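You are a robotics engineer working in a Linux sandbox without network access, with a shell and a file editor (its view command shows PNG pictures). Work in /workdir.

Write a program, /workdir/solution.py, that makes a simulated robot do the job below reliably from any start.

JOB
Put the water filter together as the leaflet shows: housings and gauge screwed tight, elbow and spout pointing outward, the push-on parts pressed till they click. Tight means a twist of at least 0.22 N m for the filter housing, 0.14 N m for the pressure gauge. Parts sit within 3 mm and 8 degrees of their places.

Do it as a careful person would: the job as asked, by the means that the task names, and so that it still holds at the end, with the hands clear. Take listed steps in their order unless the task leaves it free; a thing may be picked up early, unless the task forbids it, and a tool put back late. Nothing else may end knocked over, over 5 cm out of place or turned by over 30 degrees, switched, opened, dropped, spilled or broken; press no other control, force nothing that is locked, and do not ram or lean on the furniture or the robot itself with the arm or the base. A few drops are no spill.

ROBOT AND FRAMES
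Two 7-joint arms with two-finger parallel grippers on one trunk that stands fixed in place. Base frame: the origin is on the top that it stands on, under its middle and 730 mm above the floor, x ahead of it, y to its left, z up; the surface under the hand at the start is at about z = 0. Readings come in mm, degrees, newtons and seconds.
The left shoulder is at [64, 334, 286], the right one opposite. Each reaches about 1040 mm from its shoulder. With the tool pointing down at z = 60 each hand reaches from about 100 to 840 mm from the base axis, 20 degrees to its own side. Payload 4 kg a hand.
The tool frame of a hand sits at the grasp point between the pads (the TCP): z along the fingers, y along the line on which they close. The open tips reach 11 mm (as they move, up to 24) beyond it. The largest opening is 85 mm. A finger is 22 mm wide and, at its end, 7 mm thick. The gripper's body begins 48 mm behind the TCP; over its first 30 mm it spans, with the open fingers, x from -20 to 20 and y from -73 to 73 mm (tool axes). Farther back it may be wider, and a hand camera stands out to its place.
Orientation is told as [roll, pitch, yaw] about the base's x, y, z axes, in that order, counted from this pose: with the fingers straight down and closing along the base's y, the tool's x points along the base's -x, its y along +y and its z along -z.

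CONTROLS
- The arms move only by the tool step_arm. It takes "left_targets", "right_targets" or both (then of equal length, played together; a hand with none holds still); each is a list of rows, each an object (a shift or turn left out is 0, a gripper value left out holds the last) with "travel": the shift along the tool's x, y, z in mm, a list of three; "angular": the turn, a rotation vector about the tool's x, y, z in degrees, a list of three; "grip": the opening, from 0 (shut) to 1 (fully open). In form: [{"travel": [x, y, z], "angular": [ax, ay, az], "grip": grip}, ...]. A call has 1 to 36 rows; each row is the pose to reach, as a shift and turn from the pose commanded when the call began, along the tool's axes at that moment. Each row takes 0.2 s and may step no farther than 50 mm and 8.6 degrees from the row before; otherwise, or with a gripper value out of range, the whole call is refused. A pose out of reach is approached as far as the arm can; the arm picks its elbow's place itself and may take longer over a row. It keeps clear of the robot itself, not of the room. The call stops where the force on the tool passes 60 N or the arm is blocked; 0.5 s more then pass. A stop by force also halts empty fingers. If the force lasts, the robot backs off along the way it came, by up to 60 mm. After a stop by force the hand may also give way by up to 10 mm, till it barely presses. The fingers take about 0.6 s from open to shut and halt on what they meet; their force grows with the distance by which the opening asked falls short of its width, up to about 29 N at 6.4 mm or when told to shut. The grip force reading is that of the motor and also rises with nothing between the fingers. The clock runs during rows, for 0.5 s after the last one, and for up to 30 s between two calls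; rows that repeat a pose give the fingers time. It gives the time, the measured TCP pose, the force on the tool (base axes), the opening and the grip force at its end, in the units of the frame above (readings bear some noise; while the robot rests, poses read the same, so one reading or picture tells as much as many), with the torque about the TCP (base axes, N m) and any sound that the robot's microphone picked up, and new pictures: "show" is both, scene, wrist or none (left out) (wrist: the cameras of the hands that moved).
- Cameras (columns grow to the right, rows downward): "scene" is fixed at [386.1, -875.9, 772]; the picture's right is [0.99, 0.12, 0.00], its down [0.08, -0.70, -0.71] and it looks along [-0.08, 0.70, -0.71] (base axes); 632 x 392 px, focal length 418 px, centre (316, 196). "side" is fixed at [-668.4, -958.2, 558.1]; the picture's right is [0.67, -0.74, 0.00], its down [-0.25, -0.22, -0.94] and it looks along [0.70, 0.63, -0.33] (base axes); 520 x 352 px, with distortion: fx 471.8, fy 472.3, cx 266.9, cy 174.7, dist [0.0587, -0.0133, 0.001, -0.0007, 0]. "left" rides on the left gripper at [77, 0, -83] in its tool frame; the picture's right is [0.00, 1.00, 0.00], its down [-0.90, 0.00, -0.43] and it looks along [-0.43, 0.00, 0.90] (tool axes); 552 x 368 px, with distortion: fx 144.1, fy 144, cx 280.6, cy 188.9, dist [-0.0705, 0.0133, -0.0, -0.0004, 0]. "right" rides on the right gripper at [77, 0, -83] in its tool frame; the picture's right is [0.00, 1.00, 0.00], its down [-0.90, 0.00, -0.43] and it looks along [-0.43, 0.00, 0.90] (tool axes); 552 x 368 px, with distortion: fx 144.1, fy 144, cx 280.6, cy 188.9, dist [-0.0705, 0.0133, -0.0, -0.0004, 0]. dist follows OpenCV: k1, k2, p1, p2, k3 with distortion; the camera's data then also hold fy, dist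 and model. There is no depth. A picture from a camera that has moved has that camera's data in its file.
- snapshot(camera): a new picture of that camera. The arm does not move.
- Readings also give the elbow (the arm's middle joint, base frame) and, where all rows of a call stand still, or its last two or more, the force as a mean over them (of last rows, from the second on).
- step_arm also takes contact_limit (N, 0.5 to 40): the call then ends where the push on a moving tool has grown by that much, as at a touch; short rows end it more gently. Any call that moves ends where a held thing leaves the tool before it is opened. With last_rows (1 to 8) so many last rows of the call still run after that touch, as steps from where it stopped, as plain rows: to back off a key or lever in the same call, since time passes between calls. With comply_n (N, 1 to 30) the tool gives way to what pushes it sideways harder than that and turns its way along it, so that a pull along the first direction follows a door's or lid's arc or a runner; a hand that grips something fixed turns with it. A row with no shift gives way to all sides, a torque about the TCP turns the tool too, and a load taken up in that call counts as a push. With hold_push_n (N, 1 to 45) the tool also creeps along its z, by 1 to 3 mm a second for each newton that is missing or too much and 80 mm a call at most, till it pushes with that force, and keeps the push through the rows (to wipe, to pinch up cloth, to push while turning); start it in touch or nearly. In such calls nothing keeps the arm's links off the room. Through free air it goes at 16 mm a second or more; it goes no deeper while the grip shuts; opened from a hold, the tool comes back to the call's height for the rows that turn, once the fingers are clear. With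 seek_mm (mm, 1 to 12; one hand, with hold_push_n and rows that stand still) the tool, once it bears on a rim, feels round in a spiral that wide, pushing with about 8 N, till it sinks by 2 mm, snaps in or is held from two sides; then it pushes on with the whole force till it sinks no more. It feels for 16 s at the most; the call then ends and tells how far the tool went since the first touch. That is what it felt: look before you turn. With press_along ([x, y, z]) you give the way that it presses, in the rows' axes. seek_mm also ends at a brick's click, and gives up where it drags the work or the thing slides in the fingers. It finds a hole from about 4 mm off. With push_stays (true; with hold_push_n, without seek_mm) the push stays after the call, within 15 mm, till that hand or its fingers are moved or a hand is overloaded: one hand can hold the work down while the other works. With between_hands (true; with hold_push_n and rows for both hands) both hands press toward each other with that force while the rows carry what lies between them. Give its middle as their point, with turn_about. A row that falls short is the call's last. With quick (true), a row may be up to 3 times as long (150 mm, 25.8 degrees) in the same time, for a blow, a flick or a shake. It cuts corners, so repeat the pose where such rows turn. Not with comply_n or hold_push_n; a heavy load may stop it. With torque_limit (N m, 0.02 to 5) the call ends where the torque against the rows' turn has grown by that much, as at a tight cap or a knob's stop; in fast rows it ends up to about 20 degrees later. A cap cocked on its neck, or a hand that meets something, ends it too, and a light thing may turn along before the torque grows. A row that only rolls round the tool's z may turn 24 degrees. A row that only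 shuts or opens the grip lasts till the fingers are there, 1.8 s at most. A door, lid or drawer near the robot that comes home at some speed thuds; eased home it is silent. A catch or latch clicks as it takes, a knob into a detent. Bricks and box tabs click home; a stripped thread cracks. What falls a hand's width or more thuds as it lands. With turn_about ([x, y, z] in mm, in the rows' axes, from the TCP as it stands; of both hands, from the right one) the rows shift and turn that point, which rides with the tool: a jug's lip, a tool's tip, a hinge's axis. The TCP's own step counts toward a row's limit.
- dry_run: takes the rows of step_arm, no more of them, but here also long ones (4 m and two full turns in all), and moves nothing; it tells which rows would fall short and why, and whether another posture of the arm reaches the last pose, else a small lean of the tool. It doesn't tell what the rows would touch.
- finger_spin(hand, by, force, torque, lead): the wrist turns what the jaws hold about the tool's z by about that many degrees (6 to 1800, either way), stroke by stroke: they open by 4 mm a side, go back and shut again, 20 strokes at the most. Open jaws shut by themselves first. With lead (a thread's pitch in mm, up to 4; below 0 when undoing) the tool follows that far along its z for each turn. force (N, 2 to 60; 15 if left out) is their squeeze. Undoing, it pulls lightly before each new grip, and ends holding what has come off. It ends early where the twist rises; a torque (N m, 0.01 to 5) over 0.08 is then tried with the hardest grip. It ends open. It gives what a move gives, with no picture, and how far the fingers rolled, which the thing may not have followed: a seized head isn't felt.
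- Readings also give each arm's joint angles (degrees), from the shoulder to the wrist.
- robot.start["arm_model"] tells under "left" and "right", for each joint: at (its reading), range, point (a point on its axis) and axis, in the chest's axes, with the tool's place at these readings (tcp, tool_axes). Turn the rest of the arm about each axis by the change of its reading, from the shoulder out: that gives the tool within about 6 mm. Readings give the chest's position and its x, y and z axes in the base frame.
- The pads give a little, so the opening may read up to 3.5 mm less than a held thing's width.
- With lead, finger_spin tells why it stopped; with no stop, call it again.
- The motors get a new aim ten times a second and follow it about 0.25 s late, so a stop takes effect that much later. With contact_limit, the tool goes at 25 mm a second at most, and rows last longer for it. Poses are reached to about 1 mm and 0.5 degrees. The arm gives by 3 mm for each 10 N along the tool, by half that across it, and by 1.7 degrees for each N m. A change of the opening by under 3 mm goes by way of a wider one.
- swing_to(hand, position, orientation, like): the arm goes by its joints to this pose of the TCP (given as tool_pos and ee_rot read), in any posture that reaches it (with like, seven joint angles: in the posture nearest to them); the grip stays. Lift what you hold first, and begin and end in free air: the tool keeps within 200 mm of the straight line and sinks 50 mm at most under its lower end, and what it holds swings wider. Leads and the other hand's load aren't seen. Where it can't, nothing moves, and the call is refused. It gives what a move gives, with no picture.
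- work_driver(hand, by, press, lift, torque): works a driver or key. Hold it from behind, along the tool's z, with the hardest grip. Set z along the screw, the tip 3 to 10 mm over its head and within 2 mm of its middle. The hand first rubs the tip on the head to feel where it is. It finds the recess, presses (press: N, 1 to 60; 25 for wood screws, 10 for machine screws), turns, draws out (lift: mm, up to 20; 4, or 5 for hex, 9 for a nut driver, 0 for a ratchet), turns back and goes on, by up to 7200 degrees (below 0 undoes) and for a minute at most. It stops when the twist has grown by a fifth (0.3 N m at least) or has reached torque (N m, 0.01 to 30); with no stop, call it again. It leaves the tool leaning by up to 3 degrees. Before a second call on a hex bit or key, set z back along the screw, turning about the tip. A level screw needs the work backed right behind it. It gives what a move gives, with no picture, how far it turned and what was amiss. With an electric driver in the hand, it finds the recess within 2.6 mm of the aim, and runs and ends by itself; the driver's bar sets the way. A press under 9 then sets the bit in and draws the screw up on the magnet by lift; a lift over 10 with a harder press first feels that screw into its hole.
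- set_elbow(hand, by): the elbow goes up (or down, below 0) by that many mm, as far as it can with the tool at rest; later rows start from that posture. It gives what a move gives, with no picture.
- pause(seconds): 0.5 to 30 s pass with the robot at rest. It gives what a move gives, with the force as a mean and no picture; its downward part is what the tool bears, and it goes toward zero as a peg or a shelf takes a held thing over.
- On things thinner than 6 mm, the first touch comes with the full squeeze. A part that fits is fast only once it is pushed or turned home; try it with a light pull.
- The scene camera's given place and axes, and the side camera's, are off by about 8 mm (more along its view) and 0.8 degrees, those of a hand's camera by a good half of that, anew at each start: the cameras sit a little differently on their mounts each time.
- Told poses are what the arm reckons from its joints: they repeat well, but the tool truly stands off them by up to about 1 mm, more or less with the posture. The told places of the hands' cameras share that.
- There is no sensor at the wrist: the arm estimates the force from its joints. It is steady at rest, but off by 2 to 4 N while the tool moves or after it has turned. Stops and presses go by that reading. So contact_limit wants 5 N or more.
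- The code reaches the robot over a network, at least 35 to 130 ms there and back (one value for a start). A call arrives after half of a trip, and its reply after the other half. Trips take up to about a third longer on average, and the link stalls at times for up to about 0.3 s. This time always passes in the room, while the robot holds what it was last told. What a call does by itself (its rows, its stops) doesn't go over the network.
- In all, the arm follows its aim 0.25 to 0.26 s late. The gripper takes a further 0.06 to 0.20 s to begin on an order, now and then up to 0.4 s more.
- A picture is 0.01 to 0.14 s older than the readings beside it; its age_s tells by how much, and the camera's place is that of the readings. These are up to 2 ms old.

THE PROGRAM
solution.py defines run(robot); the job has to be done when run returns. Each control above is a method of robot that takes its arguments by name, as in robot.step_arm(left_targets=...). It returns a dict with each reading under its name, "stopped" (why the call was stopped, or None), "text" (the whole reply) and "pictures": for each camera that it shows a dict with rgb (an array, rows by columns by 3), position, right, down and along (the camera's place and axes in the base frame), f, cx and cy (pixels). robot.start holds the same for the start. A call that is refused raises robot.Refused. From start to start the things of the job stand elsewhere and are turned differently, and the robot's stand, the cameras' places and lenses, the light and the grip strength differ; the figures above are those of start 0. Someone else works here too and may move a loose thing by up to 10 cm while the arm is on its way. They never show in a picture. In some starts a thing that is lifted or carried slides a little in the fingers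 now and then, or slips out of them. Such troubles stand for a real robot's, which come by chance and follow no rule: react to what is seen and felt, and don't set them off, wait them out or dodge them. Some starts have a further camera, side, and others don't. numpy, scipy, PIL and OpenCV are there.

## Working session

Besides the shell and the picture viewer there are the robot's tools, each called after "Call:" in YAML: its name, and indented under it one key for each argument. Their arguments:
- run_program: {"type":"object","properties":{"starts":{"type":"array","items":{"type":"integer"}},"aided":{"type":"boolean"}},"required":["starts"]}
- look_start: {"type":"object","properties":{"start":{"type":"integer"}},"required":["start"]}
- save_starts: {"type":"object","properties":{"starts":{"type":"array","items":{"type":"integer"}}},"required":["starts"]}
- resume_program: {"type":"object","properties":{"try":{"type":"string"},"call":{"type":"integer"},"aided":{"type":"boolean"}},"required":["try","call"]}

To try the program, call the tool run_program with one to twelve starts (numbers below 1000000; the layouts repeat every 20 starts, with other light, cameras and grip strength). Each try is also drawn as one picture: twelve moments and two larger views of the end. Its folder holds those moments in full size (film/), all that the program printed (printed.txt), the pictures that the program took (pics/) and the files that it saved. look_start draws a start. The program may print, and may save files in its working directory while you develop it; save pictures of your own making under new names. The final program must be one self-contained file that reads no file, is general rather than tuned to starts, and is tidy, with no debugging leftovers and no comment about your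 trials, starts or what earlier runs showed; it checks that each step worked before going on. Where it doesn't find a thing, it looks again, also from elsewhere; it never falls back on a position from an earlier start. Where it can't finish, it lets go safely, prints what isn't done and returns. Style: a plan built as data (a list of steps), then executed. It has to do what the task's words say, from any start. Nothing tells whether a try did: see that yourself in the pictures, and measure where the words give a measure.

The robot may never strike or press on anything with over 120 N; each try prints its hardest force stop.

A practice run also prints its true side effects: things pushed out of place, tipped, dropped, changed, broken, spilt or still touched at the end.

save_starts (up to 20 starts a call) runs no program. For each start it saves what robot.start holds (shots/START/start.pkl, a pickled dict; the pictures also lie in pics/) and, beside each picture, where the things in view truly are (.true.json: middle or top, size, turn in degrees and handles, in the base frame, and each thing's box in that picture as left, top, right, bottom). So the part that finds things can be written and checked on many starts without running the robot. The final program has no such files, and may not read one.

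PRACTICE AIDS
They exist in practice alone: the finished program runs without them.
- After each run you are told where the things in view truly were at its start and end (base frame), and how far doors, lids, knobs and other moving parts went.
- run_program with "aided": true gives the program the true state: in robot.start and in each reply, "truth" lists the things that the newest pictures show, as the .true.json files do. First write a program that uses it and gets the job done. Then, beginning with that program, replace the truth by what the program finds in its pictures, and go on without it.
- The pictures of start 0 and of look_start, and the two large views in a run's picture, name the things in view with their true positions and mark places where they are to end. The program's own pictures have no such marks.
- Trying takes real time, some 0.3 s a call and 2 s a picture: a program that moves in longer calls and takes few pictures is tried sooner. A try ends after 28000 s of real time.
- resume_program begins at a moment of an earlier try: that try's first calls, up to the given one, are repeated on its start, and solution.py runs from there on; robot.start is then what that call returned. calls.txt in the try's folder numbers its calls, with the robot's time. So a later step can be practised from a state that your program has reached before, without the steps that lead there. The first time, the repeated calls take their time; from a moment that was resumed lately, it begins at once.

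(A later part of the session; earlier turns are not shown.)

```bash
cd /workdir && cat src/80_work.py
```

```text
# ---------------------------------------------------------------- handling the parts

OPEN_TO_TAKE, OPEN_TO_LEAVE = 16, 8     # how much wider than a part the fingers open
SPOTS = sorted(lattice(range(-3, 4), range(-3, 4)).reshape(-1, 2) @ ((0.8, 0), (0.4, 0.7)), key=np.linalg.norm)[:37]


def opening(kind, turning):
    """How far the fingers open on a part that is in place; they need more room to swing back round it."""
    return kind.width / 4 if turning else OPEN_TO_LEAVE


def resting_poses(kind, point, grasps):
    """The poses in which a part can be put down at a point, upright or on its side, each with the grasps for it."""
    for yaw in range(0, 360, 60) if kind.period else (0,):
        yield shift(*point) @ turn(z=yaw), grasps
    for grasp in grasps:
        if abs(grasp.lean) > 70:
            outward = np.degrees(np.arctan2(*(point - grasp.hand.shoulder)[1::-1]))
            on_its_side = BODIES[kind].at_rest(87) @ turn(z=180 * (grasp.lean > 0) - grasp.twist)
            yield shift(*point) @ turn(z=outward) @ on_its_side, [grasp]


def stopover(bench, kind, source, target=None, avoid=()):
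    """A free spot on which to put a part, from which it can be taken on to the target: (cost, grasp, pose)."""
    table = bench.table
    shapes = [*bench.rack, *bench.felt, bench.plate(), *avoid, *(one for part in bench.loose for one in part.bulk())]
    room = np.min([table.clearance(shapes), table.clearance(FIXTURES) - 50, table.margin() - 20], 0)
    merit = np.minimum(room, 110) - 0.05 * table.distance(bench.base[:3, 3])
    for ways in filter(None, (source, target)):
        best = min(ways, key=lambda grasp: ways[grasp].cost)
        handy, weight = (660, 1.5) if best.lean in SIDE_LEANS else (450, 0.5)
        merit -= weight * np.maximum(abs(table.distance(best.hand.shoulder) - handy) - 130, 0)
    merit[(room < kind.radius + 25) | ~bench.area()] = -np.inf
    found = [(np.inf, None, None)]
    for count in range(16 * bool(source)):
        if not np.isfinite(merit.max()) or count >= (3 if kind.period else 8) and min(way[0] for way in found) < 60:
            break
        point = table.grid.reshape(-1, 3)[merit.argmax()]
        merit[table.distance(point) < 70] = -np.inf
        for pose, grasps in resting_poses(kind, point, list(source)):
            part = Part(kind, pose)
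            cost, grasp = best_grasp(source, bench.approaches(part, OPEN_TO_TAKE, grasps=grasps))
            if part.lying():
                cost += 100
            elif grasp and target:
                cost += min(best_grasp(bench.approaches(part, OPEN_TO_TAKE, grasps=list(target)), target)[0], 60)
            found.append((cost, grasp, pose))
    return min(found, key=lambda way: way[0])


def choose(bench, step):
    """The part to take for a step, the grasp and its spin, and where to stand it first if it needs a new grip.

    The grasp is None if the hands cannot get at any such part.
    """
    if not any(part.kind is step.kind for part in bench.loose):
        bench.find_missing()
    sources = {part: bench.approaches(part, OPEN_TO_TAKE) for part in bench.loose if part.kind is step.kind}
    if not sources:
        raise DeadEnd(f"no {step.kind.name} was found")
    turning = bool(step.thread)
    target = bench.approaches(Part(step.kind, step.pose(bench.base)), opening(step.kind, turning), turning)
    if not target:
        raise Trouble(f"the place of the {step.kind.name} is out of reach")
    if step.frail:
        lean = max(min(abs(grasp.lean) for grasp in target), 8)
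        target = {grasp: way for grasp, way in target.items() if abs(grasp.lean) <= lean}
    routes = [(*best_grasp(source, target), None, part) for part, source in sources.items()]
    if min(route[0] for route in routes) > min(way.cost for way in target.values()) + 10:
        routes += [(*stopover(bench, step.kind, source, target), part) for part, source in sources.items() if source]
    _, grasp, stand, part = min(routes, key=lambda route: route[0])
    return part, grasp, grasp and sources[part][grasp].spin, stand


def take(bench, part, grasp, spin):
    """Picks a part up.  It is looked at all the way down; if it has moved, this gives up and returns False."""
    hand, kind = grasp.hand, part.kind
    just_above = (2 * kind.radius if part.lying() else kind.height - kind.grip) + 15

    def tool(above=0):
        on_part = grasp.tool(part, spin)
        return shift(*above * way_out(on_part)) @ on_part

    def still_there(view, any_heading=True):
        if bench.follow(part, view, any_heading):
            return True
        hand.in_vain += [tool()] * (part not in bench.loose)
        return False

    bench.send(hand, tool(CLEAR_HEIGHT - part.pose[2, 3]))
    overview = hand.look()
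    bench.table.take_in(overview)
    if not (bench.unchanged(overview, part.pose) and still_there(overview)):
        return False
    hand.move(tool(just_above), width=kind.width + OPEN_TO_TAKE)
    hand.check_at(tool(just_above))
    if not still_there(hand.look()):
        return False
    hand.move(tool(just_above - 10))
    aim = tool()
    hand.move(aim, pace=5, contact_limit=10)
    if not (part.lying() or still_there(hand.look(), any_heading=False)):
        return False
    if part.lying() and hand.pose[2, 3] > aim[2, 3] + 8:
        fingers = carry(hand.pose, np.outer((1, -1), (0, hand.width / 2 + 12, 0)))
        outer = max(fingers, key=lambda finger: np.linalg.norm(finger - bench.base[:3, 3]))
        bench.felt.append(Cylinder(14, 0, hand.tips()[2] + 3, shift(*outer[:2])))
    hand.check_at(aim)
    hand.grip(0)
    if kind is VALVE:       # the pads square it
        part.pose[:3, :3] = (hand.pose @ inverse(tool()) @ part.pose)[:3, :3]
    hand.held, hand.grasp = Part(kind, inverse(hand.pose) @ part.pose @ turn(z=spin)), grasp
    hand.held.pose[1, 3] = 0
    hand.last_held = hand.pose
    if not hand.holds_well():
        hand.in_vain.append(tool())
        let_go(hand)
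        hand.rise()
        bench.find_again([part], hand.look())
        return False
    bench.loose.remove(part)
    hand.rise()
    return True


def measure_load(hand, view):
    """Measures how the held part sits in the fingers.  A ring swings between the pads, and other parts may slide."""
    kind, pose = hand.held.kind, hand.held.pose
    level = tool_pose(carry(hand.pose, (0, 0, tip_reach(kind.width) - 8)), heading(hand.pose))
    pivot = inverse(hand.pose) @ level

    def trial(slide, spread=(1, 0.5, 0.1, 0, 0.1, 3 * bool(kind.arm)), reaches=(3, 2, 2)):
        def moved(p):
            return pivot @ nudge(p) @ shift(z=slide) @ inverse(pivot) @ pose

        p, support = align([view], kind.shapes, lambda p, _: inverse(view.camera.mount) @ moved(p), spread, reaches)
        return support - 0.015 * p[0] ** 2 - 0.11 * bool(slide), moved(p)

    if kind is RING:
        _, hand.held.pose = trial(0, (4, 0.5, 4, 0, 4, 0), (9, 7, 5, 4, 3, 2, 2))
    else:
        _, hand.held.pose = max(map(trial, (0, 3, 5, 7, 9, 11)), key=lambda found: found[0])


def bring(bench, hand, pose, turning=False):
    """Carries the held part high above a pose; returns its approach."""
    kind = hand.held.kind
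    way = bench.approaches(Part(kind, pose), opening(kind, turning), turning, [hand.grasp]).get(hand.grasp)
    if not way:
        raise Trouble(f"there is no room to put the {kind.name} down")
    bench.send(hand, shift(z=CLEAR_HEIGHT - pose[2, 3]) @ pose @ turn(z=way.spin) @ inverse(hand.held.pose))
    return way


def let_go(hand):
    kind, hand.released, hand.held = hand.held.kind, (hand.pose, hand.held), None
    hand.grip(max(kind.width, hand.width) + OPEN_TO_LEAVE)
    if hand.grasp.lean in SIDE_LEANS:
        hand.move(hand.pose @ shift(z=-kind.radius - 35), pace=10)
    hand.lift(kind.height - kind.grip + 25, pace=15)


def take_back(hand):
    """Grips the part that was let go last in the same way again."""
    tool, held = hand.released
    hand.move(shift(z=25) @ tool, width=held.kind.width + OPEN_TO_LEAVE)
    hand.move(tool, pace=5, contact_limit=10)
    hand.held = held
    hand.grip(0)


def stand_down(bench, hand, pose):
    """Puts the held part on the table.  One that may roll, or may be the wrong way up, is looked at anew."""
    part = Part(hand.held.kind, pose @ turn(z=bring(bench, hand, pose).spin))
    if not part.lying():
        measure_load(hand, hand.look())
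    tool = part.pose @ inverse(hand.held.pose)
    hand.move(shift(z=12) @ tool, pace=20 if hand.grasp.lean in SIDE_LEANS else 45)
    if np.linalg.norm((hand.pose - tool)[:3, 3] - 12 * UP) > 6:
        bench.felt.append(Cylinder(40, 0, 100, upright(pose)))
        raise Trouble(f"the {part.kind.name} cannot be put down here")
    hand.lift(-18, pace=2, contact_limit=6)
    let_go(hand)
    bench.loose.append(part)
    if part.lying() or hand.grasp.lean in SIDE_LEANS and part.kind in (CAP, MARKER, KNOB):
        bench.find_again([part], hand.look())


def aim_offset(bench, hand, step, view):
    """How far off its place a view shows the socket or the cartridge on which a part goes."""
    below = [part for part in bench.parts()[len(bench.loose):] if apart(part.pose, step.pose(bench.base)) < 1]
    if step.kind is RING:
        shapes, pose = SOCKET, step.pose(bench.base, 0)
    elif step.kind is CAP:
        shapes, pose = below[-1].kind.shapes[1:], below[-1].pose
    else:
        return np.zeros(3)
    others = bench.screens(Part(step.kind, pose)) + [(BODIES[CAP].shapes, hand.load())] * (step.kind is CAP)
    seen, support = fit([view], shapes, pose, (2, 2, 0, 0, 0, 0), (3, 2, 2), others)
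    return (seen - pose)[:3, 3] * (support > 0.4)


def line_up(bench, hand, step):
    """Brings the held part just above its place on the base, by sight; returns the approach."""
    for _ in range(3):
        way = bring(bench, hand, step.pose(bench.base), bool(step.thread))
        if not hand.holds_well():
            break
        for above in (15, 4, 4, 4):
            view = hand.look()
            measure_load(hand, view)
            if not bench.follow_base(view, hand):
                break
            aim = shift(*aim_offset(bench, hand, step, view)) @ step.pose(bench.base, step.mouth + above)
            close = above < 15 and apart(hand.load(), aim) < 2.5
            tool = aim @ turn(z=way.spin) @ inverse(hand.held.pose)
            hand.move(tool)
            hand.check_at(tool)
            if close:
                return way
    raise Trouble(f"the {step.kind.name} could not be lined up")


def peck(hand, aim):
    """A part that has caught on a rim is lifted and set down at ever new spots round the aim, till it sinks."""
    caught = hand.pose[2, 3]
    for spot in SPOTS:
        hand.lift(5)
        hand.move(shift(*spot, caught + 1.5 - aim[2, 3]) @ aim)
        hand.move(shift(*spot, caught - 3.5 - aim[2, 3]) @ aim, pace=2)
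        if hand.pose[2, 3] < caught - 1.7:
            return True
        caught = hand.pose[2, 3]
    return False


def put_on(hand, step):
    """Lowers the held part to its seat or to the start of its thread; on a frail part it stops short of the seat."""
    hand.sounds.clear()
    aim = hand.pose
    rest = step.seat + (step.thread[0] * step.thread[1] if step.thread else 5 * step.frail)
    end = aim[2, 3] - min(hand.load()[2, 3] - rest, hand.tips()[2] - PLATE)
    slack = 3.6 if step.swings else np.clip(step.mouth - rest - 5, 3.3, 8)      # it may have slid in the fingers
    for _ in range(4):
        hand.lift(end - 1.5 - hand.pose[2, 3], pace=1.5 if step.frail else 3, contact_limit=6)
        if not step.frail:
            hand.press(7)
        if hand.pose[2, 3] < end + slack:
            return
        if not peck(hand, aim):
            break
    raise Trouble(f"the {step.kind.name} does not go on")


def ease_over(hand, step):
    """A ring that is pressed on its socket's rim swings up between the pads, so it is tried lightly till it is past.

    Its far side is hidden from the camera and is given more room.
    """
    aim, gap = hand.pose @ shift(-0.8), hand.load()[2, 3] - step.mouth
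    for spot in SPOTS[:19]:
        hand.move(shift(*spot, 2.5 - gap) @ aim)
        hand.move(shift(*spot, -4 - gap) @ aim, pace=1, contact_limit=5)
        if hand.load()[2, 3] < step.mouth - 2.8:
            return
        hand.lift(7)
    raise Trouble(f"the {step.kind.name} does not go on")


def press_till_click(hand, travel):
    """Goes down in small steps, so that the push ends with the click."""
    before = len(hand.sounds)
    for _ in range(travel):
        hand.lift(-1)
        if hand.sounds[before:]:
            break
    hand.lift(travel + 5)


def tap(hand, top):
    """Presses on a point with the edge of the shut fingers."""
    hand.grip(0)
    if tilt(hand.pose @ FINGERS_DOWN) < 3:
        hand.move(max(hand.pose @ turn(y=5), hand.pose @ turn(y=-5), key=hand.reaches))
    hand.move(shift(*(top + 3 * UP - hand.tips())) @ hand.pose, pace=10)
    press_till_click(hand, 11)


def fit_gently(bench, hand, step):
    """Drops a part onto a frail one and taps it home.

    A frail part that has unlatched does not latch again under its load, so that is lifted off and used to press it.
    """
    held = hand.held
    for _ in range(6):
        line_up(bench, hand, step)
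        put_on(hand, step)
        seated = shift(z=step.seat - hand.load()[2, 3]) @ hand.pose
        if hand.sounds[-2:] == ["pop", "snap"]:
            hand.sounds.clear()
        if not hand.sounds:
            let_go(hand)
        if not hand.sounds:
            tap(hand, carry(seated @ held.pose, step.kind.height * UP))
        if "snap" in hand.sounds:
            if "pop" in hand.sounds:
                print(f"Not done: the part under the {step.kind.name} has unlatched.")
            return
        if not hand.held:
            hand.released = seated, held
            take_back(hand)
        hand.lift(step.mouth + 6 - hand.load()[2, 3], pace=3)
        for height in (step.mouth + 6, step.mouth + 2):
            hand.move(shift(z=height - step.seat) @ seated @ shift(y=8))
        press_till_click(hand, 9)
    raise Trouble(f"the {step.kind.name} does not click home")


def click_home(hand, step):
    for force in (12, 20):
        if hand.sounds[-1:] != ["snap"]:
            hand.press(force)
    if hand.sounds[-1:] != ["snap"]:
        raise Trouble(f"the {step.kind.name} does not click home")
    top = carry(hand.load(), step.kind.height * UP)
    let_go(hand)
    for _ in range(3):
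        if "pop" in hand.sounds:
            hand.sounds.clear()
            tap(hand, top)


def stroke(hand, held, angle, sink, **options):
    """Turns the hand clockwise about a part's axis while it sinks; returns how far it turned, and if it was stopped."""
    start = hand.pose
    down, about, pace = -held.pose[:3, 2], held.pose[:3, 3], 8
    if tilt(held.pose @ FINGERS_DOWN) < 2:
        down, about, pace = UP, np.zeros(3), 16 if angle > 0 else 24
    rows = [{"travel": (k * sink * down).tolist(), "angular": (k * angle * down).tolist()}
            for k in np.linspace(0, 1, int(abs(angle) / pace) + 2)[1:]]
    stopped = hand.play(rows, turn_about=about.tolist(), **options)["stopped"]
    return angle / 2 + wrap(heading(start) - heading(hand.pose) - angle / 2), bool(stopped)


def screw_tight(hand, step, sweep):
    """Turns the held part down its thread, stroke by stroke.

    Returns True when the twist stops the hand twice running, and False when the fingers have turned well beyond
    the thread's end: they slip on a part only when it is tighter than need be.
    """
    pitch, turns, torque = step.thread
    held, first = hand.held, hand.pose
    total, stops = 0, 0
    while total < 360 * (turns + 2.5):
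        turned, stopped = stroke(hand, held, sweep, pitch * sweep / 360, torque_limit=torque)
        total += turned
        stops = stops * (turned < 30) + 1 if stopped else 0
        if stops >= 2 and total > 360 * turns - 300:
            return True
        if stops == 6:
            break
        hand.held = None
        hand.grip(step.kind.width + opening(step.kind, True))
        if stopped and turned < sweep - 35:
            turned = 0
        stroke(hand, held, -turned, 0)
        hand.move(shift(z=-pitch * min(total / 360, turns)) @ first)
        hand.held = held
        hand.grip(0)
    return False


def check_seated(bench, hand, step):
    """Looks at a part that has been let go; one that stands proud or askew is taken back."""
    kind, view, others = step.kind, hand.look(), bench.screens() + [(BASE, bench.base)]
    tool, held = hand.released
    home = shift(*(tool @ held.pose)[:2, 3], step.seat) @ turn(z=heading(step.pose(bench.base)))
    spread = (1, 1, 5, 6 * step.swings, 6 * step.swings, 4 * bool(kind.arm))
    fits = [fit([view], kind.shapes, shift(z=rise) @ home, spread, others=others) for rise in (0, 9)]
    pose, support = fits[fits[1][1] > fits[0][1] + 0.1]
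    if 0 < support < 0.2:
        raise Trouble(f"the {kind.name} is not on its place")
    proud, askew = pose[2, 3] - step.seat, abs(wrap(heading(pose) - heading(home)))
    if support > 0.45 and (proud > (1.8 if step.swings else 4.5) or askew > 7):
        take_back(hand)
        raise Trouble(f"the {kind.name} does not sit right")


def screw_on(bench, hand, step):
    way = line_up(bench, hand, step)
    put_on(hand, step)
    try:
        tight = screw_tight(hand, step, way.sweep)
        let_go(hand)
        if not tight:
            check_seated(bench, hand, step)
    except (Trouble, bench.robot.Refused) as trouble:
        hand.held = None
        hand.grip(step.kind.width + OPEN_TO_LEAVE)
        raise DeadEnd(trouble) from trouble


def move_aside(bench, part, avoid):
    """Stands a part elsewhere, away from some shapes; returns False if there is no way to."""
    source = bench.approaches(part, OPEN_TO_TAKE)
    _, grasp, stand = stopover(bench, part.kind, source, avoid=avoid)
    if grasp and take(bench, part, grasp, source[grasp].spin):
        stand_down(bench, grasp.hand, stand)
    return bool(grasp)


def shoves(bench, part):
    """Ways to push a part towards more room, to roll it there, or to pinch it off centre and drag it there.

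    Each is (merit, manner, hand, the tool's first pose, its opening, its travel).
    """
    kind, obstacles, middle, axis = part.kind, bench.obstacles(part), part.middle(), part.pose[:3, 2]
    foot = middle * (1, 1, 0) + (3 + (BODIES[kind].lowest(part.pose) if part.lying() else part.pose[2, 3])) * UP
    core = np.array([shape.place[:3, 3] for shape in part.bulk()]) * (1, 1, 0) + foot * UP
    for angle in range(0, 360, 15):
        bearing = angle + np.degrees(np.arctan2(axis[1], axis[0]))
        way = turn(z=bearing)[:3, 0]
        gain = min(clearance(obstacles, core + 20 * way)) - min(clearance(obstacles, core))
        behind = kind.radius + abs(way @ axis) * max(kind.height / 2 - kind.radius, 0) + 18
        moves = [("push", foot - behind * way, 0, 45 * way)]
        if kind.height < 50:
            moves += [("drag", foot + off * way, max(kind.height, kind.width) + OPEN_TO_TAKE, 35 * way) for off in (3, 7)]
        elif angle % 180 == 90 and abs(tilt(part.pose) - 90) < 20 and not kind.arm:
            moves = [("roll", middle + kind.radius * (0.9 * UP - 0.35 * way), 0, 1.4 * kind.radius * way)]
        for move, hand, yaw, lean in product(moves * int(gain > 2), bench.sighted, range(0, 360, 45), (0, 20, -20, 35, -35)):
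            manner, start, width, travel = move
            tool = tool_pose(start + abs(lean) / 5.3 * UP, bearing + yaw, lean) @ shift(z=-tip_reach(0))
            path = np.array([0 * UP, travel, *np.outer((30, 60, 90, 170), way_out(tool))])
            if not (width and yaw % 180) and all(hand.reaches(shift(*offset) @ tool) for offset in path):
                room = min(clearance(obstacles, np.vstack(carry(tool, hand_points(width)) + path[:, None])))
                merit = gain + min(room, 4 if width else 10) + 6 * (yaw % 180 == 0) + 5 * (manner == "roll")
                if room > 1.5:
                    yield merit - abs(lean) / 6 - abs(hand.stance(tool)[2]) / 90, manner, hand, tool, width, travel


def shove(bench, part):
    """Moves a part that cannot topple a little way over the table; returns False if there is no way to."""
    options = list(shoves(bench, part)) if part.lying() or part.kind.height < 50 else []
    if not options:
        return False
    _, manner, hand, tool, width, travel = max(options, key=lambda option: option[0])
    rolls = manner == "roll"
    bench.send(hand, shift(*170 * way_out(tool)) @ tool)
    if bench.follow(part, hand.look()):
        hand.move(shift(*(8 if rolls else 45) * way_out(tool)) @ tool, pace=25, width=width)
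        hand.move(shift(z=-5 * rolls) @ tool, pace=2, contact_limit=6)
        if rolls:
            hand.move(shift(*travel) @ hand.pose, pace=2, hold_push_n=6, press_along=(-hand.pose[2, :3]).tolist())
        else:
            hand.grip(0)
            hand.move(shift(*travel) @ hand.pose, pace=3, contact_limit=10)
            hand.grip(width)
        hand.move(shift(*10 * way_out(hand.pose)) @ hand.pose, pace=2)
        hand.rise()
        hand.grip(85)
        bench.find_again([part], hand.look())
    return True


def set_free(bench, part):
    """Makes room round a part that the hands cannot get at."""
    def gap(other):
        return clearance(part.bulk(), other.middle()[None] * (1, 1, 0))[0] - other.kind.radius

    neighbours = sorted((other for other in bench.loose if other is not part), key=gap)
    around = [Cylinder(part.kind.height / 2 + 50, 0, 1, shift(*part.middle()[:2]))]
    if not (any(move_aside(bench, other, around) for other in neighbours if gap(other) < 20)
            or shove(bench, part)
            or any(move_aside(bench, other, around) for other in neighbours if gap(other) < 30 + other.kind.height)):
        bench.loose.remove(part)
        raise Trouble(f"the {part.kind.name} is out of reach")


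def fetch(bench, step):
    """Takes a part for a step, with a new grip on the way if need be; returns the hand that has it."""
    for _ in range(12):
        part, grasp, spin, stand = choose(bench, step)
        if not grasp:
            set_free(bench, part)
        elif take(bench, part, grasp, spin):
            if stand is None:
                return grasp.hand
            stand_down(bench, grasp.hand, stand)
    raise Trouble(f"the {step.kind.name} could not be picked up")


def fit_part(bench, hand, step):
    if step.frail:
        fit_gently(bench, hand, step)
    elif step.thread:
        screw_on(bench, hand, step)
        return
    else:
        line_up(bench, hand, step)
        if step.swings:
            ease_over(hand, step)
        put_on(hand, step)
        if step.clicks:
            click_home(hand, step)
        else:
            hand.press(3)
            let_go(hand)
    check_seated(bench, hand, step)
```

```bash
cd /workdir && cat src/50_arms.py src/70_bench.py
```

```text
# ---------------------------------------------------------------- the arms

SHORTEST_SPAN, LONGEST_SPAN = 252, 715      # from shoulder to wrist
SHARPEST_WRIST = 110
CLEAR_HEIGHT = 178                          # above all the parts


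class Trouble(Exception):
    """Something did not work as planned."""


class DeadEnd(Trouble):
    """Trying again would do harm."""


def tool_pose(point, yaw, lean=0):
    """The fingers down at a point, the camera towards yaw and the wrist leaning that way."""
    return shift(*point) @ turn(z=yaw) @ turn(y=lean) @ turn(x=180)


def way_out(tool):
    """The way from a pose for each mm of height: straight up or, beside the bracket, back along the fingers."""
    tucked = BRACKET.gaps(tool[None, :3, 3])[0][0] < 35 and tool[2, 2] < -0.5
    return tool[:3, 2] / tool[2, 2] if tucked else UP


class Hand:
    def __init__(self, robot, side):
        self.robot, self.side = robot, side
        self.sounds = []
        self.held = None    # a Part, with its pose in the tool's frame
        self.grasp = None
        self.released = None    # its pose and its load when it last let go
        self.in_vain = []       # poses that it could not reach or work from
        self.note(robot.start)
        self.last_held = self.pose
        model = robot.start["arm_model"][side]
        points = np.array([*model["point"], model["tcp"]])
        self.shoulder = robot.start["chest position"] + points[0] * (1, 1, 0)
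        self.upper_arm, self.forearm, self.length = np.linalg.norm(np.diff(points[1::2], axis=0), axis=1)
        self.sense = np.sign(model["axis"][0][2])
        self.camera = Camera(robot.start["pictures"][side], self.pose)

    def note(self, reply):
        pose = shift(*reply[self.side + "_tool_pos"])
        pose[:3, :3] = Rotation.from_euler("xyz", reply[self.side + "_ee_rot"], degrees=True).as_matrix()
        self.pose = pose @ FINGERS_DOWN
        self.width = reply[self.side + "_gripper_width"]
        self.sounds += re.findall("snap|pop|crack", str(reply.get("heard")))
        return reply

    def view(self, picture):
        return View(picture, self.camera, self.pose, self.width)

    def look(self):
        return self.view(self.robot.snapshot(camera=self.side)["pictures"][self.side])

    def wrist(self, pose):
        """From the shoulder to the wrist."""
        return pose[:3, 3] - self.length * pose[:3, 2] - self.shoulder

    def stance(self, pose):
        """The arm's bearing and level reach, and the tool's roll, pitch and side lean in the arm's plane."""
        x, y, _ = self.wrist(pose)
        bearing = np.degrees(np.arctan2(y, x))
        local = turn(z=-bearing) @ pose @ turn(x=180)
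        pitch, aside, roll = Rotation.from_matrix(local[:3, :3]).as_euler("YXZ", degrees=True)
        return bearing, np.hypot(x, y), roll, pitch, aside

    def passes(self, wrists):
        """How near the arm comes to the other arm's column with its wrist at these offsets from the shoulder."""
        way, column = wrists[..., :2], np.array([0, -2 * self.shoulder[1]])
        along = np.clip(way @ column / ((way ** 2).sum(-1) + 1), 0, 1)
        return np.linalg.norm(way * along[..., None] - column, axis=-1)

    def reaches(self, pose):
        wrist = self.wrist(pose)
        span = np.linalg.norm(wrist)
        if not (SHORTEST_SPAN < span < LONGEST_SPAN and self.passes(wrist) > 140 and wrist[0] > -3 * abs(wrist[1])):
            return False
        forearm_slant = np.arccos((span ** 2 + self.forearm ** 2 - self.upper_arm ** 2) / (2 * span * self.forearm))
        return np.degrees(np.arccos(wrist @ pose[:3, 2] / span) - forearm_slant) < SHARPEST_WRIST

    def posture(self, pose):
        """Joint angles near those that reach a pose with the elbow up."""
        bearing, out, roll, pitch, _ = self.stance(pose)
        a, b, rise = self.upper_arm, self.forearm, self.wrist(pose)[2]
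        bend = np.arccos(np.clip((out ** 2 + rise ** 2 - a * a - b * b) / (2 * a * b), -1, 1))
        lift = np.arctan2(out, rise) - np.arctan2(b * np.sin(bend), a + b * np.cos(bend))
        lift, bend = np.degrees([lift, bend])
        return [self.sense * bearing, lift, 0, bend, 0, 180 + pitch - lift - bend, self.sense * roll]

    def spot(self, bearing, out, height, roll):
        point = carry(turn(z=bearing), (out, 0, height)) + self.shoulder * (1, 1, 0)
        return tool_pose(point, bearing + roll)

    def swing(self, goal):
        angles = Rotation.from_matrix((goal @ FINGERS_DOWN)[:3, :3]).as_euler("xyz", degrees=True)
        self.note(self.robot.swing_to(hand=self.side, position=goal[:3, 3].tolist(), orientation=angles.tolist(),
                                      like=list(map(float, self.posture(goal)))))
        self.check_load()

    def route(self, goal, pull):
        """Poses near the straight line but round the arm's own column, drawn up and towards the shoulder by pull."""
        (a, out_a, roll_a, *_), (b, out_b, roll_b, *_) = self.stance(self.pose), self.stance(goal)
        heights, sweep = (self.pose[2, 3], goal[2, 3]), np.radians(abs(b - a)) + 0.01
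        for share in np.linspace(0, 1, max(int(abs(b - a) / 45), pull > 0) + 2)[1:-1]:
            out = np.sin(sweep) / (np.sin(share * sweep) / out_b + np.sin(sweep - share * sweep) / out_a)
            bearing, height, roll = np.dot([(a, b), heights, (roll_a, roll_b)], (1 - share, share))
            yield self.spot(bearing, max(min(out, 560) * (sweep < 3) - pull, 260), height + 15 + pull / 2, roll)
        yield goal

    def travel(self, goal):
        """Through free air."""
        for pull in (0, 70, 140):
            self.rise()
            with suppress(self.robot.Refused):
                for pose in self.route(goal, pull):
                    self.swing(pose)
                break
        self.check_at(goal)

    def check_at(self, goal):
        if np.linalg.norm((self.pose - goal)[:3, 3]) > 4 or angle_between(self.pose, goal) > 4:
            self.in_vain.append(goal)
            raise Trouble(f"the {self.side} hand did not get where it was sent")

    def play(self, rows, **options):
        reply = self.note(self.robot.step_arm(**{self.side + "_targets": rows}, **options))
        self.check_load()
        return reply

    def move(self, goal, pace=45, width=None, **options):
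        """In a straight line, by pace mm a row."""
        way = inverse(self.pose) @ goal
        travel, angular = way[:3, 3], rotation_vector(way)
        count = min(int(max(np.linalg.norm(travel) / pace, np.linalg.norm(angular) / 8)) + 1, 36)
        grip = {} if width is None else {"grip": min(width / 85, 1)}
        return self.play([{"travel": (k * travel).tolist(), "angular": (k * angular).tolist(), **grip}
                          for k in np.linspace(0, 1, count + 1)[1:]], **options)

    def lift(self, height, **options):
        return self.move(shift(z=height) @ self.pose, **options)

    def grip(self, width):
        self.play([{"grip": min(width / 85, 1)}])

    def press(self, force, **options):
        """Straight down."""
        return self.play([{"travel": [0, 0, 0]}] * 6, hold_push_n=force, press_along=(-self.pose[2, :3]).tolist(),
                         **options)

    def load(self):
        """The pose of the held part in the room."""
        return self.pose @ self.held.pose

    def tips(self):
        """The lowest edge of the finger tips."""
        return carry(self.pose, (np.copysign(11, -self.pose[2, 0]), 0, tip_reach(self.width)))

    def check_load(self):
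        if self.held and self.width < 3:
            kind, self.held = self.held.kind, None
            self.lift(2, width=85)
            raise Trouble(f"the {kind.name} is not in the fingers")
        if self.held:
            self.last_held = self.pose

    def holds_well(self):
        return abs(self.width - self.grasp.width(self.held.kind)) < 4.5

    def rise(self):
        """Up, till the fingers and their load are above all the parts, however the hand turns."""
        below = max(np.linalg.norm(self.held.pose[:3, 3]) if self.held else 0, 20)
        if self.pose[2, 3] - below < CLEAR_HEIGHT - 5:
            self.move(shift(*way_out(self.pose) * (CLEAR_HEIGHT + below - self.pose[2, 3])) @ self.pose)

    def perch(self):
        """A pose out of the other arm's way."""
        return self.spot(55 * np.sign(self.shoulder[1]), 250, 480, 0)

    def parked(self):
        return np.linalg.norm((self.perch() - self.pose)[:3, 3]) < 10

    def park(self):
        if not self.parked():
            self.travel(self.perch())


# ---------------------------------------------------------------- what is on the table

class Bench:
    """Keeps track of the base and the parts."""

    def __init__(self, robot):
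        self.robot = robot
        self.hands = [Hand(robot, "left"), Hand(robot, "right")]
        self.sighted = []       # the hands whose cameras are calibrated
        self.table = Table()
        self.base = None
        self.loose, self.rack, self.done = [], [], []
        self.felt = []          # things that the hands have met unseen
        self.places = []        # where the parts stood at first

    def parts(self):
        return self.loose + [Part(step.kind, step.pose(self.base)) for step in self.done]

    def missing(self):
        known = self.parts() + [hand.held for hand in self.hands if hand.held]
        return Counter(step.kind for step in PLAN) - Counter(part.kind for part in known)

    def plate(self):
        return Block((-140, -75, 0), (140, 75, PLATE), self.base)

    def fittings(self):
        return [Cylinder(23 if port in STATIONS else 14, 0, 55, self.base @ shift(*port))
                for port in (*STATIONS, INLET, PRESSURE, MONTH, FLOW, OUTLET)]

    def obstacles(self, part):
        """What stands around a part, leaving out what it goes on."""
        shapes = [shape for other in self.parts() if other is not part for shape in other.bulk()] + self.fittings()
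        shapes = [shape for shape in shapes if apart(shape.place, part.pose) > 5]
        beside_plate = part.pose[2, 3] < PLATE - 3 or part.lying()
        return shapes + FIXTURES + self.rack + self.felt + [self.plate()] * int(beside_plate)

    def screens(self, part=None):
        """What may stand in the way of a view of a part, or of the base."""
        tall = [other for other in self.parts() if other.kind.height > 10 and not (part and apart(other.pose, part.pose) < 5)]
        return [(FIXTURES + [shape for other in tall for shape in other.bulk()], np.eye(4))]

    def unknown(self, shapes, fringe=130):
        """A test for points in space that has not been seen to be free, apart from that near some shapes.

        Wooden things pass for the table, so nothing beyond a fringe round the work counts as seen.
        """
        heights = self.table.heights * (self.table.clearance(shapes + [self.plate()]) > 20)
        heights = ndimage.grey_dilation(ndimage.grey_opening(heights, 2), 3)
        heights[ndimage.distance_transform_edt(~self.area()) * Table.CELL > fringe] = Table.UNKNOWN
        return lambda points: np.minimum(points[:, 2], Table.UNKNOWN - 1) < self.table.at(heights, points)

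    def approaches(self, part, play, turning=False, grasps=None):
        grasps, obstacles = grasps or grasps_for(part, self.sighted), self.obstacles(part)
        return approaches(part, grasps, obstacles, self.unknown(obstacles + part.bulk()), play, turning)

    def area(self):
        """The cells between the base and the parts; the leaflet and the wall stand outside them."""
        corners = carry(self.base, lattice((-160, 160), (-100, 100), [0]).reshape(-1, 3))
        return self.table.hull([*corners, *self.places, *(part.pose[:3, 3] for part in self.loose)])

    def send(self, hand, goal):
        """Long ways lead over the base, so that they cut no corner of what stands around."""
        for other in self.hands:
            if other is not hand:
                other.park()
        hand.rise()
        if not hand.parked() and min(apart(*ends) for ends in combinations((hand.pose, self.base, goal), 2)) > 200:
            height, roll = max(hand.pose[2, 3], goal[2, 3]) + 10, hand.stance(goal)[2]
            hand.travel(self.above(hand, self.base[:3, 3], height, roll))
        hand.travel(goal)

    def lookouts(self, hand, height):
        """The cells above which a hand can hover with any roll."""
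        wrists = self.table.grid + hand.wrist(tool_pose(height * UP, 0))
        return ((self.table.distance(hand.shoulder) > 230) & (np.linalg.norm(wrists, axis=2) < LONGEST_SPAN - 25)
                & (hand.passes(wrists) > 190) & (self.table.distance((-40, 0)) > 180) & (self.table.grid[..., 0] > 0))

    def above(self, hand, point, height, roll):
        """The pose nearest to a point at which a hand can hover."""
        away = np.where(self.lookouts(hand, height), self.table.distance(point), np.inf)
        bearing, out, *_ = hand.stance(tool_pose(self.table.grid.reshape(-1, 3)[away.argmin()], 0))
        return hand.spot(bearing, out, height, roll)

    def set_up(self):
        """Finds the base, calibrates the hands' cameras on it, and then finds the parts."""
        pictures = self.robot.start["pictures"]
        views = [hand.view(pictures[hand.side]) for hand in self.hands]
        for attempt in self.base_views(views):
            self.base = find_base(attempt)
            if self.base is not None:
                break
        else:
            raise Trouble("the filter base was not found")
        for hand in sorted(self.hands, key=lambda hand: -apart(shift(*hand.shoulder), self.base)):
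            views += self.calibrate(hand)
        if not self.sighted:
            raise Trouble("the hands' cameras could not be calibrated")
        views = [view for view in views if view.camera.white is not None]
        self.survey(views)
        for kind in self.missing().elements():
            self.search(kind, views, [self.base], 600)
        self.places = [part.pose[:3, 3] for part in self.loose]

    def base_views(self, first):
        """Views in which to look for the base, from further places as they are asked for."""
        yield first
        fixed = [picture for name, picture in self.robot.start["pictures"].items() if name in ("scene", "side")]
        yield [View(picture, Camera(picture)) for picture in fixed]
        for bearing, hand in product((-35, 10, 55), self.hands):
            self.send(hand, hand.spot(bearing * np.sign(hand.shoulder[1]), 320, 340, 0))
            yield [hand.look()]

    def calibrate(self, hand):
        views = []
        aside = np.cross(UP, unit(self.base[:3, 3] - hand.shoulder * (1, 1, 0)))
        sense = np.copysign(1, hand.stance(hand.pose)[2])
        for roll, offset in ((110, 60), (0, -100), (-110, 60)):
            self.send(hand, self.above(hand, self.base[:3, 3] + offset * aside, CLEAR_HEIGHT + 17, sense * roll))
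            views.append(hand.look())
        base, support = calibrate(hand.camera, views, self.base)
        if support > 0.45:
            self.base = base
            self.sighted.append(hand)
            learn_colours(views, base)
        return views

    def vacant(self, kind, level, room, fringe=3):
        """A test for places on the base, or on the table and a fringe of cells, that have this much room.

        Far smaller parts don't count: they are not mistaken for that kind, and it may have pushed them aside.
        """
        top = ndimage.maximum_filter(self.table.margin() > 0, 1 + 2 * fringe) | self.area()
        taken = FIXTURES + [shape for part in self.parts() for shape in part.footprint()
                            if 2 * max(part.kind.height, part.kind.width) > kind.height]
        if level == PLATE:
            top, taken = self.table.clearance([self.plate()]) == 0, taken + self.fittings()
        else:
            taken.append(self.plate())
        return lambda places: self.table.at(top, places) & (clearance(taken, places * (1, 1, 0)) > room)

    def recognise(self, views, sure):
        """Adds the missing parts of which the views are that sure that they stand on the table or the rack."""
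        for kind in KINDS:
            levels = (RACK_TOP, 0) if kind is RING else (0,)
            found = [sighting for level in levels if self.missing()[kind]
                     for sighting in sightings(views, kind, level, self.vacant(kind, level, kind.radius - 4), self.screens())]
            for belief, pose in sorted(found, key=lambda sighting: -sighting[0]):
                if belief > sure and self.missing()[kind] and all(apart(pose, part.pose) > 20 for part in self.loose):
                    self.loose.append(Part(kind, pose))
        rings = [part.pose for part in self.loose if part.kind is RING and part.pose[2, 3] > RACK_TOP / 2]
        if len(rings) > 1:
            along = np.degrees(np.arctan2(*(rings[1] - rings[0])[1::-1, 3]))
            self.rack = [Block((-10, -32, -RACK_TOP), (10, 32, 0), shift(*ring[:3, 3]) @ turn(z=along))
                         for ring in rings]

    def look_further(self, views, centres, radius, level):
        """Adds the view that shows most of what the others don't, around some poses and at that level."""
        table, height, options = self.table, 230 + 0.7 * level, []
        away = np.min([table.distance(centre[:3, 3]) for centre in centres], 0)
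        wanted = np.clip((radius + 100 - away) / 250, 0, 1) * (table.margin() > 0)
        wanted = wanted * np.exp(-1.5 * sum(table.sight(view, level, 1.3) for view in views))
        safe = self.area() & (table.margin() > 60)
        for yaw in range(0, 360, 45):
            eye = carry(turn(z=yaw), self.hands[0].camera.mount[:3, 3])
            offsets = (lattice(*[range(-400, 401, table.CELL)] * 2, [0])[:, :, 0] - eye) @ turn(z=yaw)[:3, :2]
            field = np.exp(-((offsets / (0.5, 0.9) / (height - eye[2] - level)) ** 2).sum(2))
            gain = cv2.filter2D(wanted, -1, field) * safe
            for view in views:
                gain *= np.clip(table.distance(view.pose[:3, 3] - eye) / 100, 0.1, 1)
            for hand in self.sighted:
                outward = unit((table.grid - hand.shoulder)[..., :2]) @ unit(eye[:2])
                own = gain * self.lookouts(hand, height) * (outward > -0.85) * (0.6 if hand.parked() else 1)
                options.append((own.max(), hand, tool_pose(table.grid.reshape(-1, 3)[own.argmax()] + height * UP, yaw)))
        gain, hand, pose = max(options, key=lambda option: option[0])
        if gain <= 0:
            raise Trouble("there is no place to look from")
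        self.send(hand, pose)
        views.append(hand.look())
        table.take_in(views[-1])

    def survey(self, views):
        """Looks over the table from ever new places for the parts that stand on it."""
        for view in views:
            self.table.take_in(view)
        for sure in np.linspace(0.34, 0.28, 8):
            self.loose = []
            self.recognise(views, sure)
            if not self.missing():
                return
            self.look_further(views, [self.base], 600, max(kind.height for kind in self.missing()))

    def close_views(self, part):
        """Views of a part from several sides, from as low as the things around it allow."""
        obstacles, place, options, views = self.obstacles(part) + part.bulk(), part.middle(), [], []
        unknown = self.unknown(obstacles, 220)
        for hand, yaw, height in product(self.sighted, range(0, 360, 30), (75, 120, 190)):
            pose = tool_pose(place + height * UP, yaw) @ shift(-35)
            high = shift(z=max(CLEAR_HEIGHT + 25 - pose[2, 3], 0)) @ pose
            points = carry(pose, hand_points(round(hand.width)))
            room = min(clearance(obstacles, points).min(), clearance(COLUMNS, points).min() - 20)
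            way = np.vstack([points, np.linspace(self.base[:3, 3], place, 60)]) + Table.UNKNOWN * UP
            blocked = hidden(self.obstacles(part), (pose @ hand.camera.mount)[:3, 3], place[None]).any()
            if hand.reaches(pose) and hand.reaches(high) and room > 15 and not (blocked or unknown(way).any()):
                options.append((height / 100 + 40 * unknown(points - 60 * UP).mean(), hand, high, pose))
        while options and len(views) < 3:
            cost, hand, high, pose = min(options, key=lambda option: option[0] + option[1].parked())
            if cost > 5:
                break
            options = [option for option in options if abs(wrap(heading(option[3]) - heading(pose))) > 75]
            self.send(hand, high)
            hand.move(pose)
            views.append(hand.look())
        return views

    def guesses(self, kind, views):
        """Parts of a kind that the views seem to show, standing or not, as (belief, part) with the best first."""
        found, pale = [], (kind.flank or kind.face[0]) in ("white", "cream", "grey", "chrome")
        known = [*FIXTURES, self.plate(), *self.fittings(), *(shape for part in self.parts() for shape in part.bulk())]
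        for level in [0] + [PLATE] * (not pale) + [RACK_TOP] * (kind is RING):
            for belief, pose in sightings(views, kind, level, self.vacant(kind, level, kind.radius - 6), self.screens()):
                if upside_down(views, kind, pose):
                    pose, _ = fit_lying(views, kind, pose @ shift(z=kind.height) @ turn(y=180), self.screens())
                found.append((belief, pose))
            if kind in BODIES:
                found += lying_sightings(views, kind, level, self.vacant(kind, level, 3, 0), self.screens(), known)
        return [(belief, Part(kind, pose)) for belief, pose in sorted(found, key=lambda guess: -guess[0])]

    def search(self, kind, views, centres, radius):
        """Looks for one part in ever wider circles, and takes a close look at whatever is like it.

        The more of the table has been seen, the less sure the best find has to be.
        """
        checked, finds = [], []
        for count in range(14):
            guesses = self.guesses(kind, views)
            fresh = [guess for guess in guesses if all(np.linalg.norm(guess[1].middle() - old) > 30 for old in checked)]
            finds += [(belief - 0.1, part) for belief, part in guesses[:1] if (belief, part) not in fresh]
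            likely = fresh and fresh[0][0] > 0.26 - 0.015 * count
            if likely:
                checked.append(fresh[0][1].middle())
                close = self.close_views(fresh[0][1])
                views += close
                finds += self.guesses(kind, close)[:1] if len(close) > 1 else []
            belief, part = max(finds, key=lambda find: find[0], default=(0, None))
            if belief > max(0.34 - 0.018 * count, 0.15):
                self.loose.append(part)
                return
            if not likely:
                self.look_further(views, centres, min(radius + 70 * count, 650), kind.height / 2)

    def find_missing(self):
        for kind in self.missing().elements():
            hand = min(self.sighted, key=Hand.parked)
            self.search(kind, [hand.look()], np.linspace(hand.last_held, hand.pose, 5), 200)

    def unchanged(self, view, around):
        """Whether the parts near a pose still stand where they stood; those that don't are found again."""
        gone = []
        for part in (part for part in self.loose if not part.lying()):
            match, weight = likeness(view, part.kind, part.pose[None, :3, 3], self.screens(part))
            if apart(part.pose, around) < 200 and weight > 0.8 and match < 0.15 and self.spot(part, view) is None:
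                gone.append(part)
        if gone:
            self.find_again(gone, view)
        return not gone

    def find_again(self, parts, view):
        self.loose = [part for part in self.loose if part not in parts]
        for part in parts:
            self.search(part.kind, [view], [part.pose], 150)

    def spot(self, part, view, any_heading=True):
        """The pose at which a view shows a part, if that is near the last one."""
        kind, others = part.kind, self.screens(part)
        if part.lying():
            pose, support = fit_lying([view], kind, part.pose, others)
            return pose if support > 0.35 else None
        if kind.arm and any_heading:
            any_heading = view.shows(view.project(carry(part.pose, np.array([(kind.arm[2], 0, kind.arm[3])])))).all()
        if any_heading:
            pose, support = fit_standing([view], kind, part.pose, others)
        else:
            pose, support = fit([view], kind.shapes, part.pose, (4, 4, 0, 0, 0, 4 * bool(kind.period)), (3, 2, 2), others)
        match, _ = likeness(view, kind, pose[None, :3, 3], others)
        return pose if support > (0.3 if match > 0.15 else 0.5) else None

    def follow(self, part, view, any_heading=True):
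        """Measures a part anew, if the view can show it; tells whether it is still about where it was."""
        if share_in_sight(view, part.kind.shapes, part.pose, self.screens(part)) < 0.3:
            return True
        pose = self.spot(part, view, any_heading)
        if pose is None:
            self.find_again([part], view)
            return False
        before = part.pose
        part.pose = min((pose @ turn(z=yaw) for yaw in range(0, 360, part.kind.period or 360)),
                        key=lambda turned: angle_between(before, turned))
        return apart(before, pose) < 6 and angle_between(before, part.pose) < 12

    def follow_base(self, view, hand):
        """Measures the base anew; tells whether it is still about where it was."""
        others = self.screens() + ([(Part(hand.held.kind, hand.load()).bulk(), np.eye(4))] if hand.held else [])
        before = self.base
        pose, support = fit([view], BASE, before, (3, 3, 0, 0, 0, 1), others=others)
        for offset in ((0, 0), (-100, 100), (-100, -100), (100, 0)):
            if support < 0.36:
                self.send(hand, self.above(hand, before[:2, 3] + offset, 330, hand.stance(hand.pose)[2]))
                pose, support = spot_base(hand.look(), before)
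        if support < 0.36:
            raise Trouble("the filter base is not where it was")
        self.base = upright(pose)
        return apart(before, pose) < 6 and abs(wrap(heading(pose) - heading(before))) < 3
```

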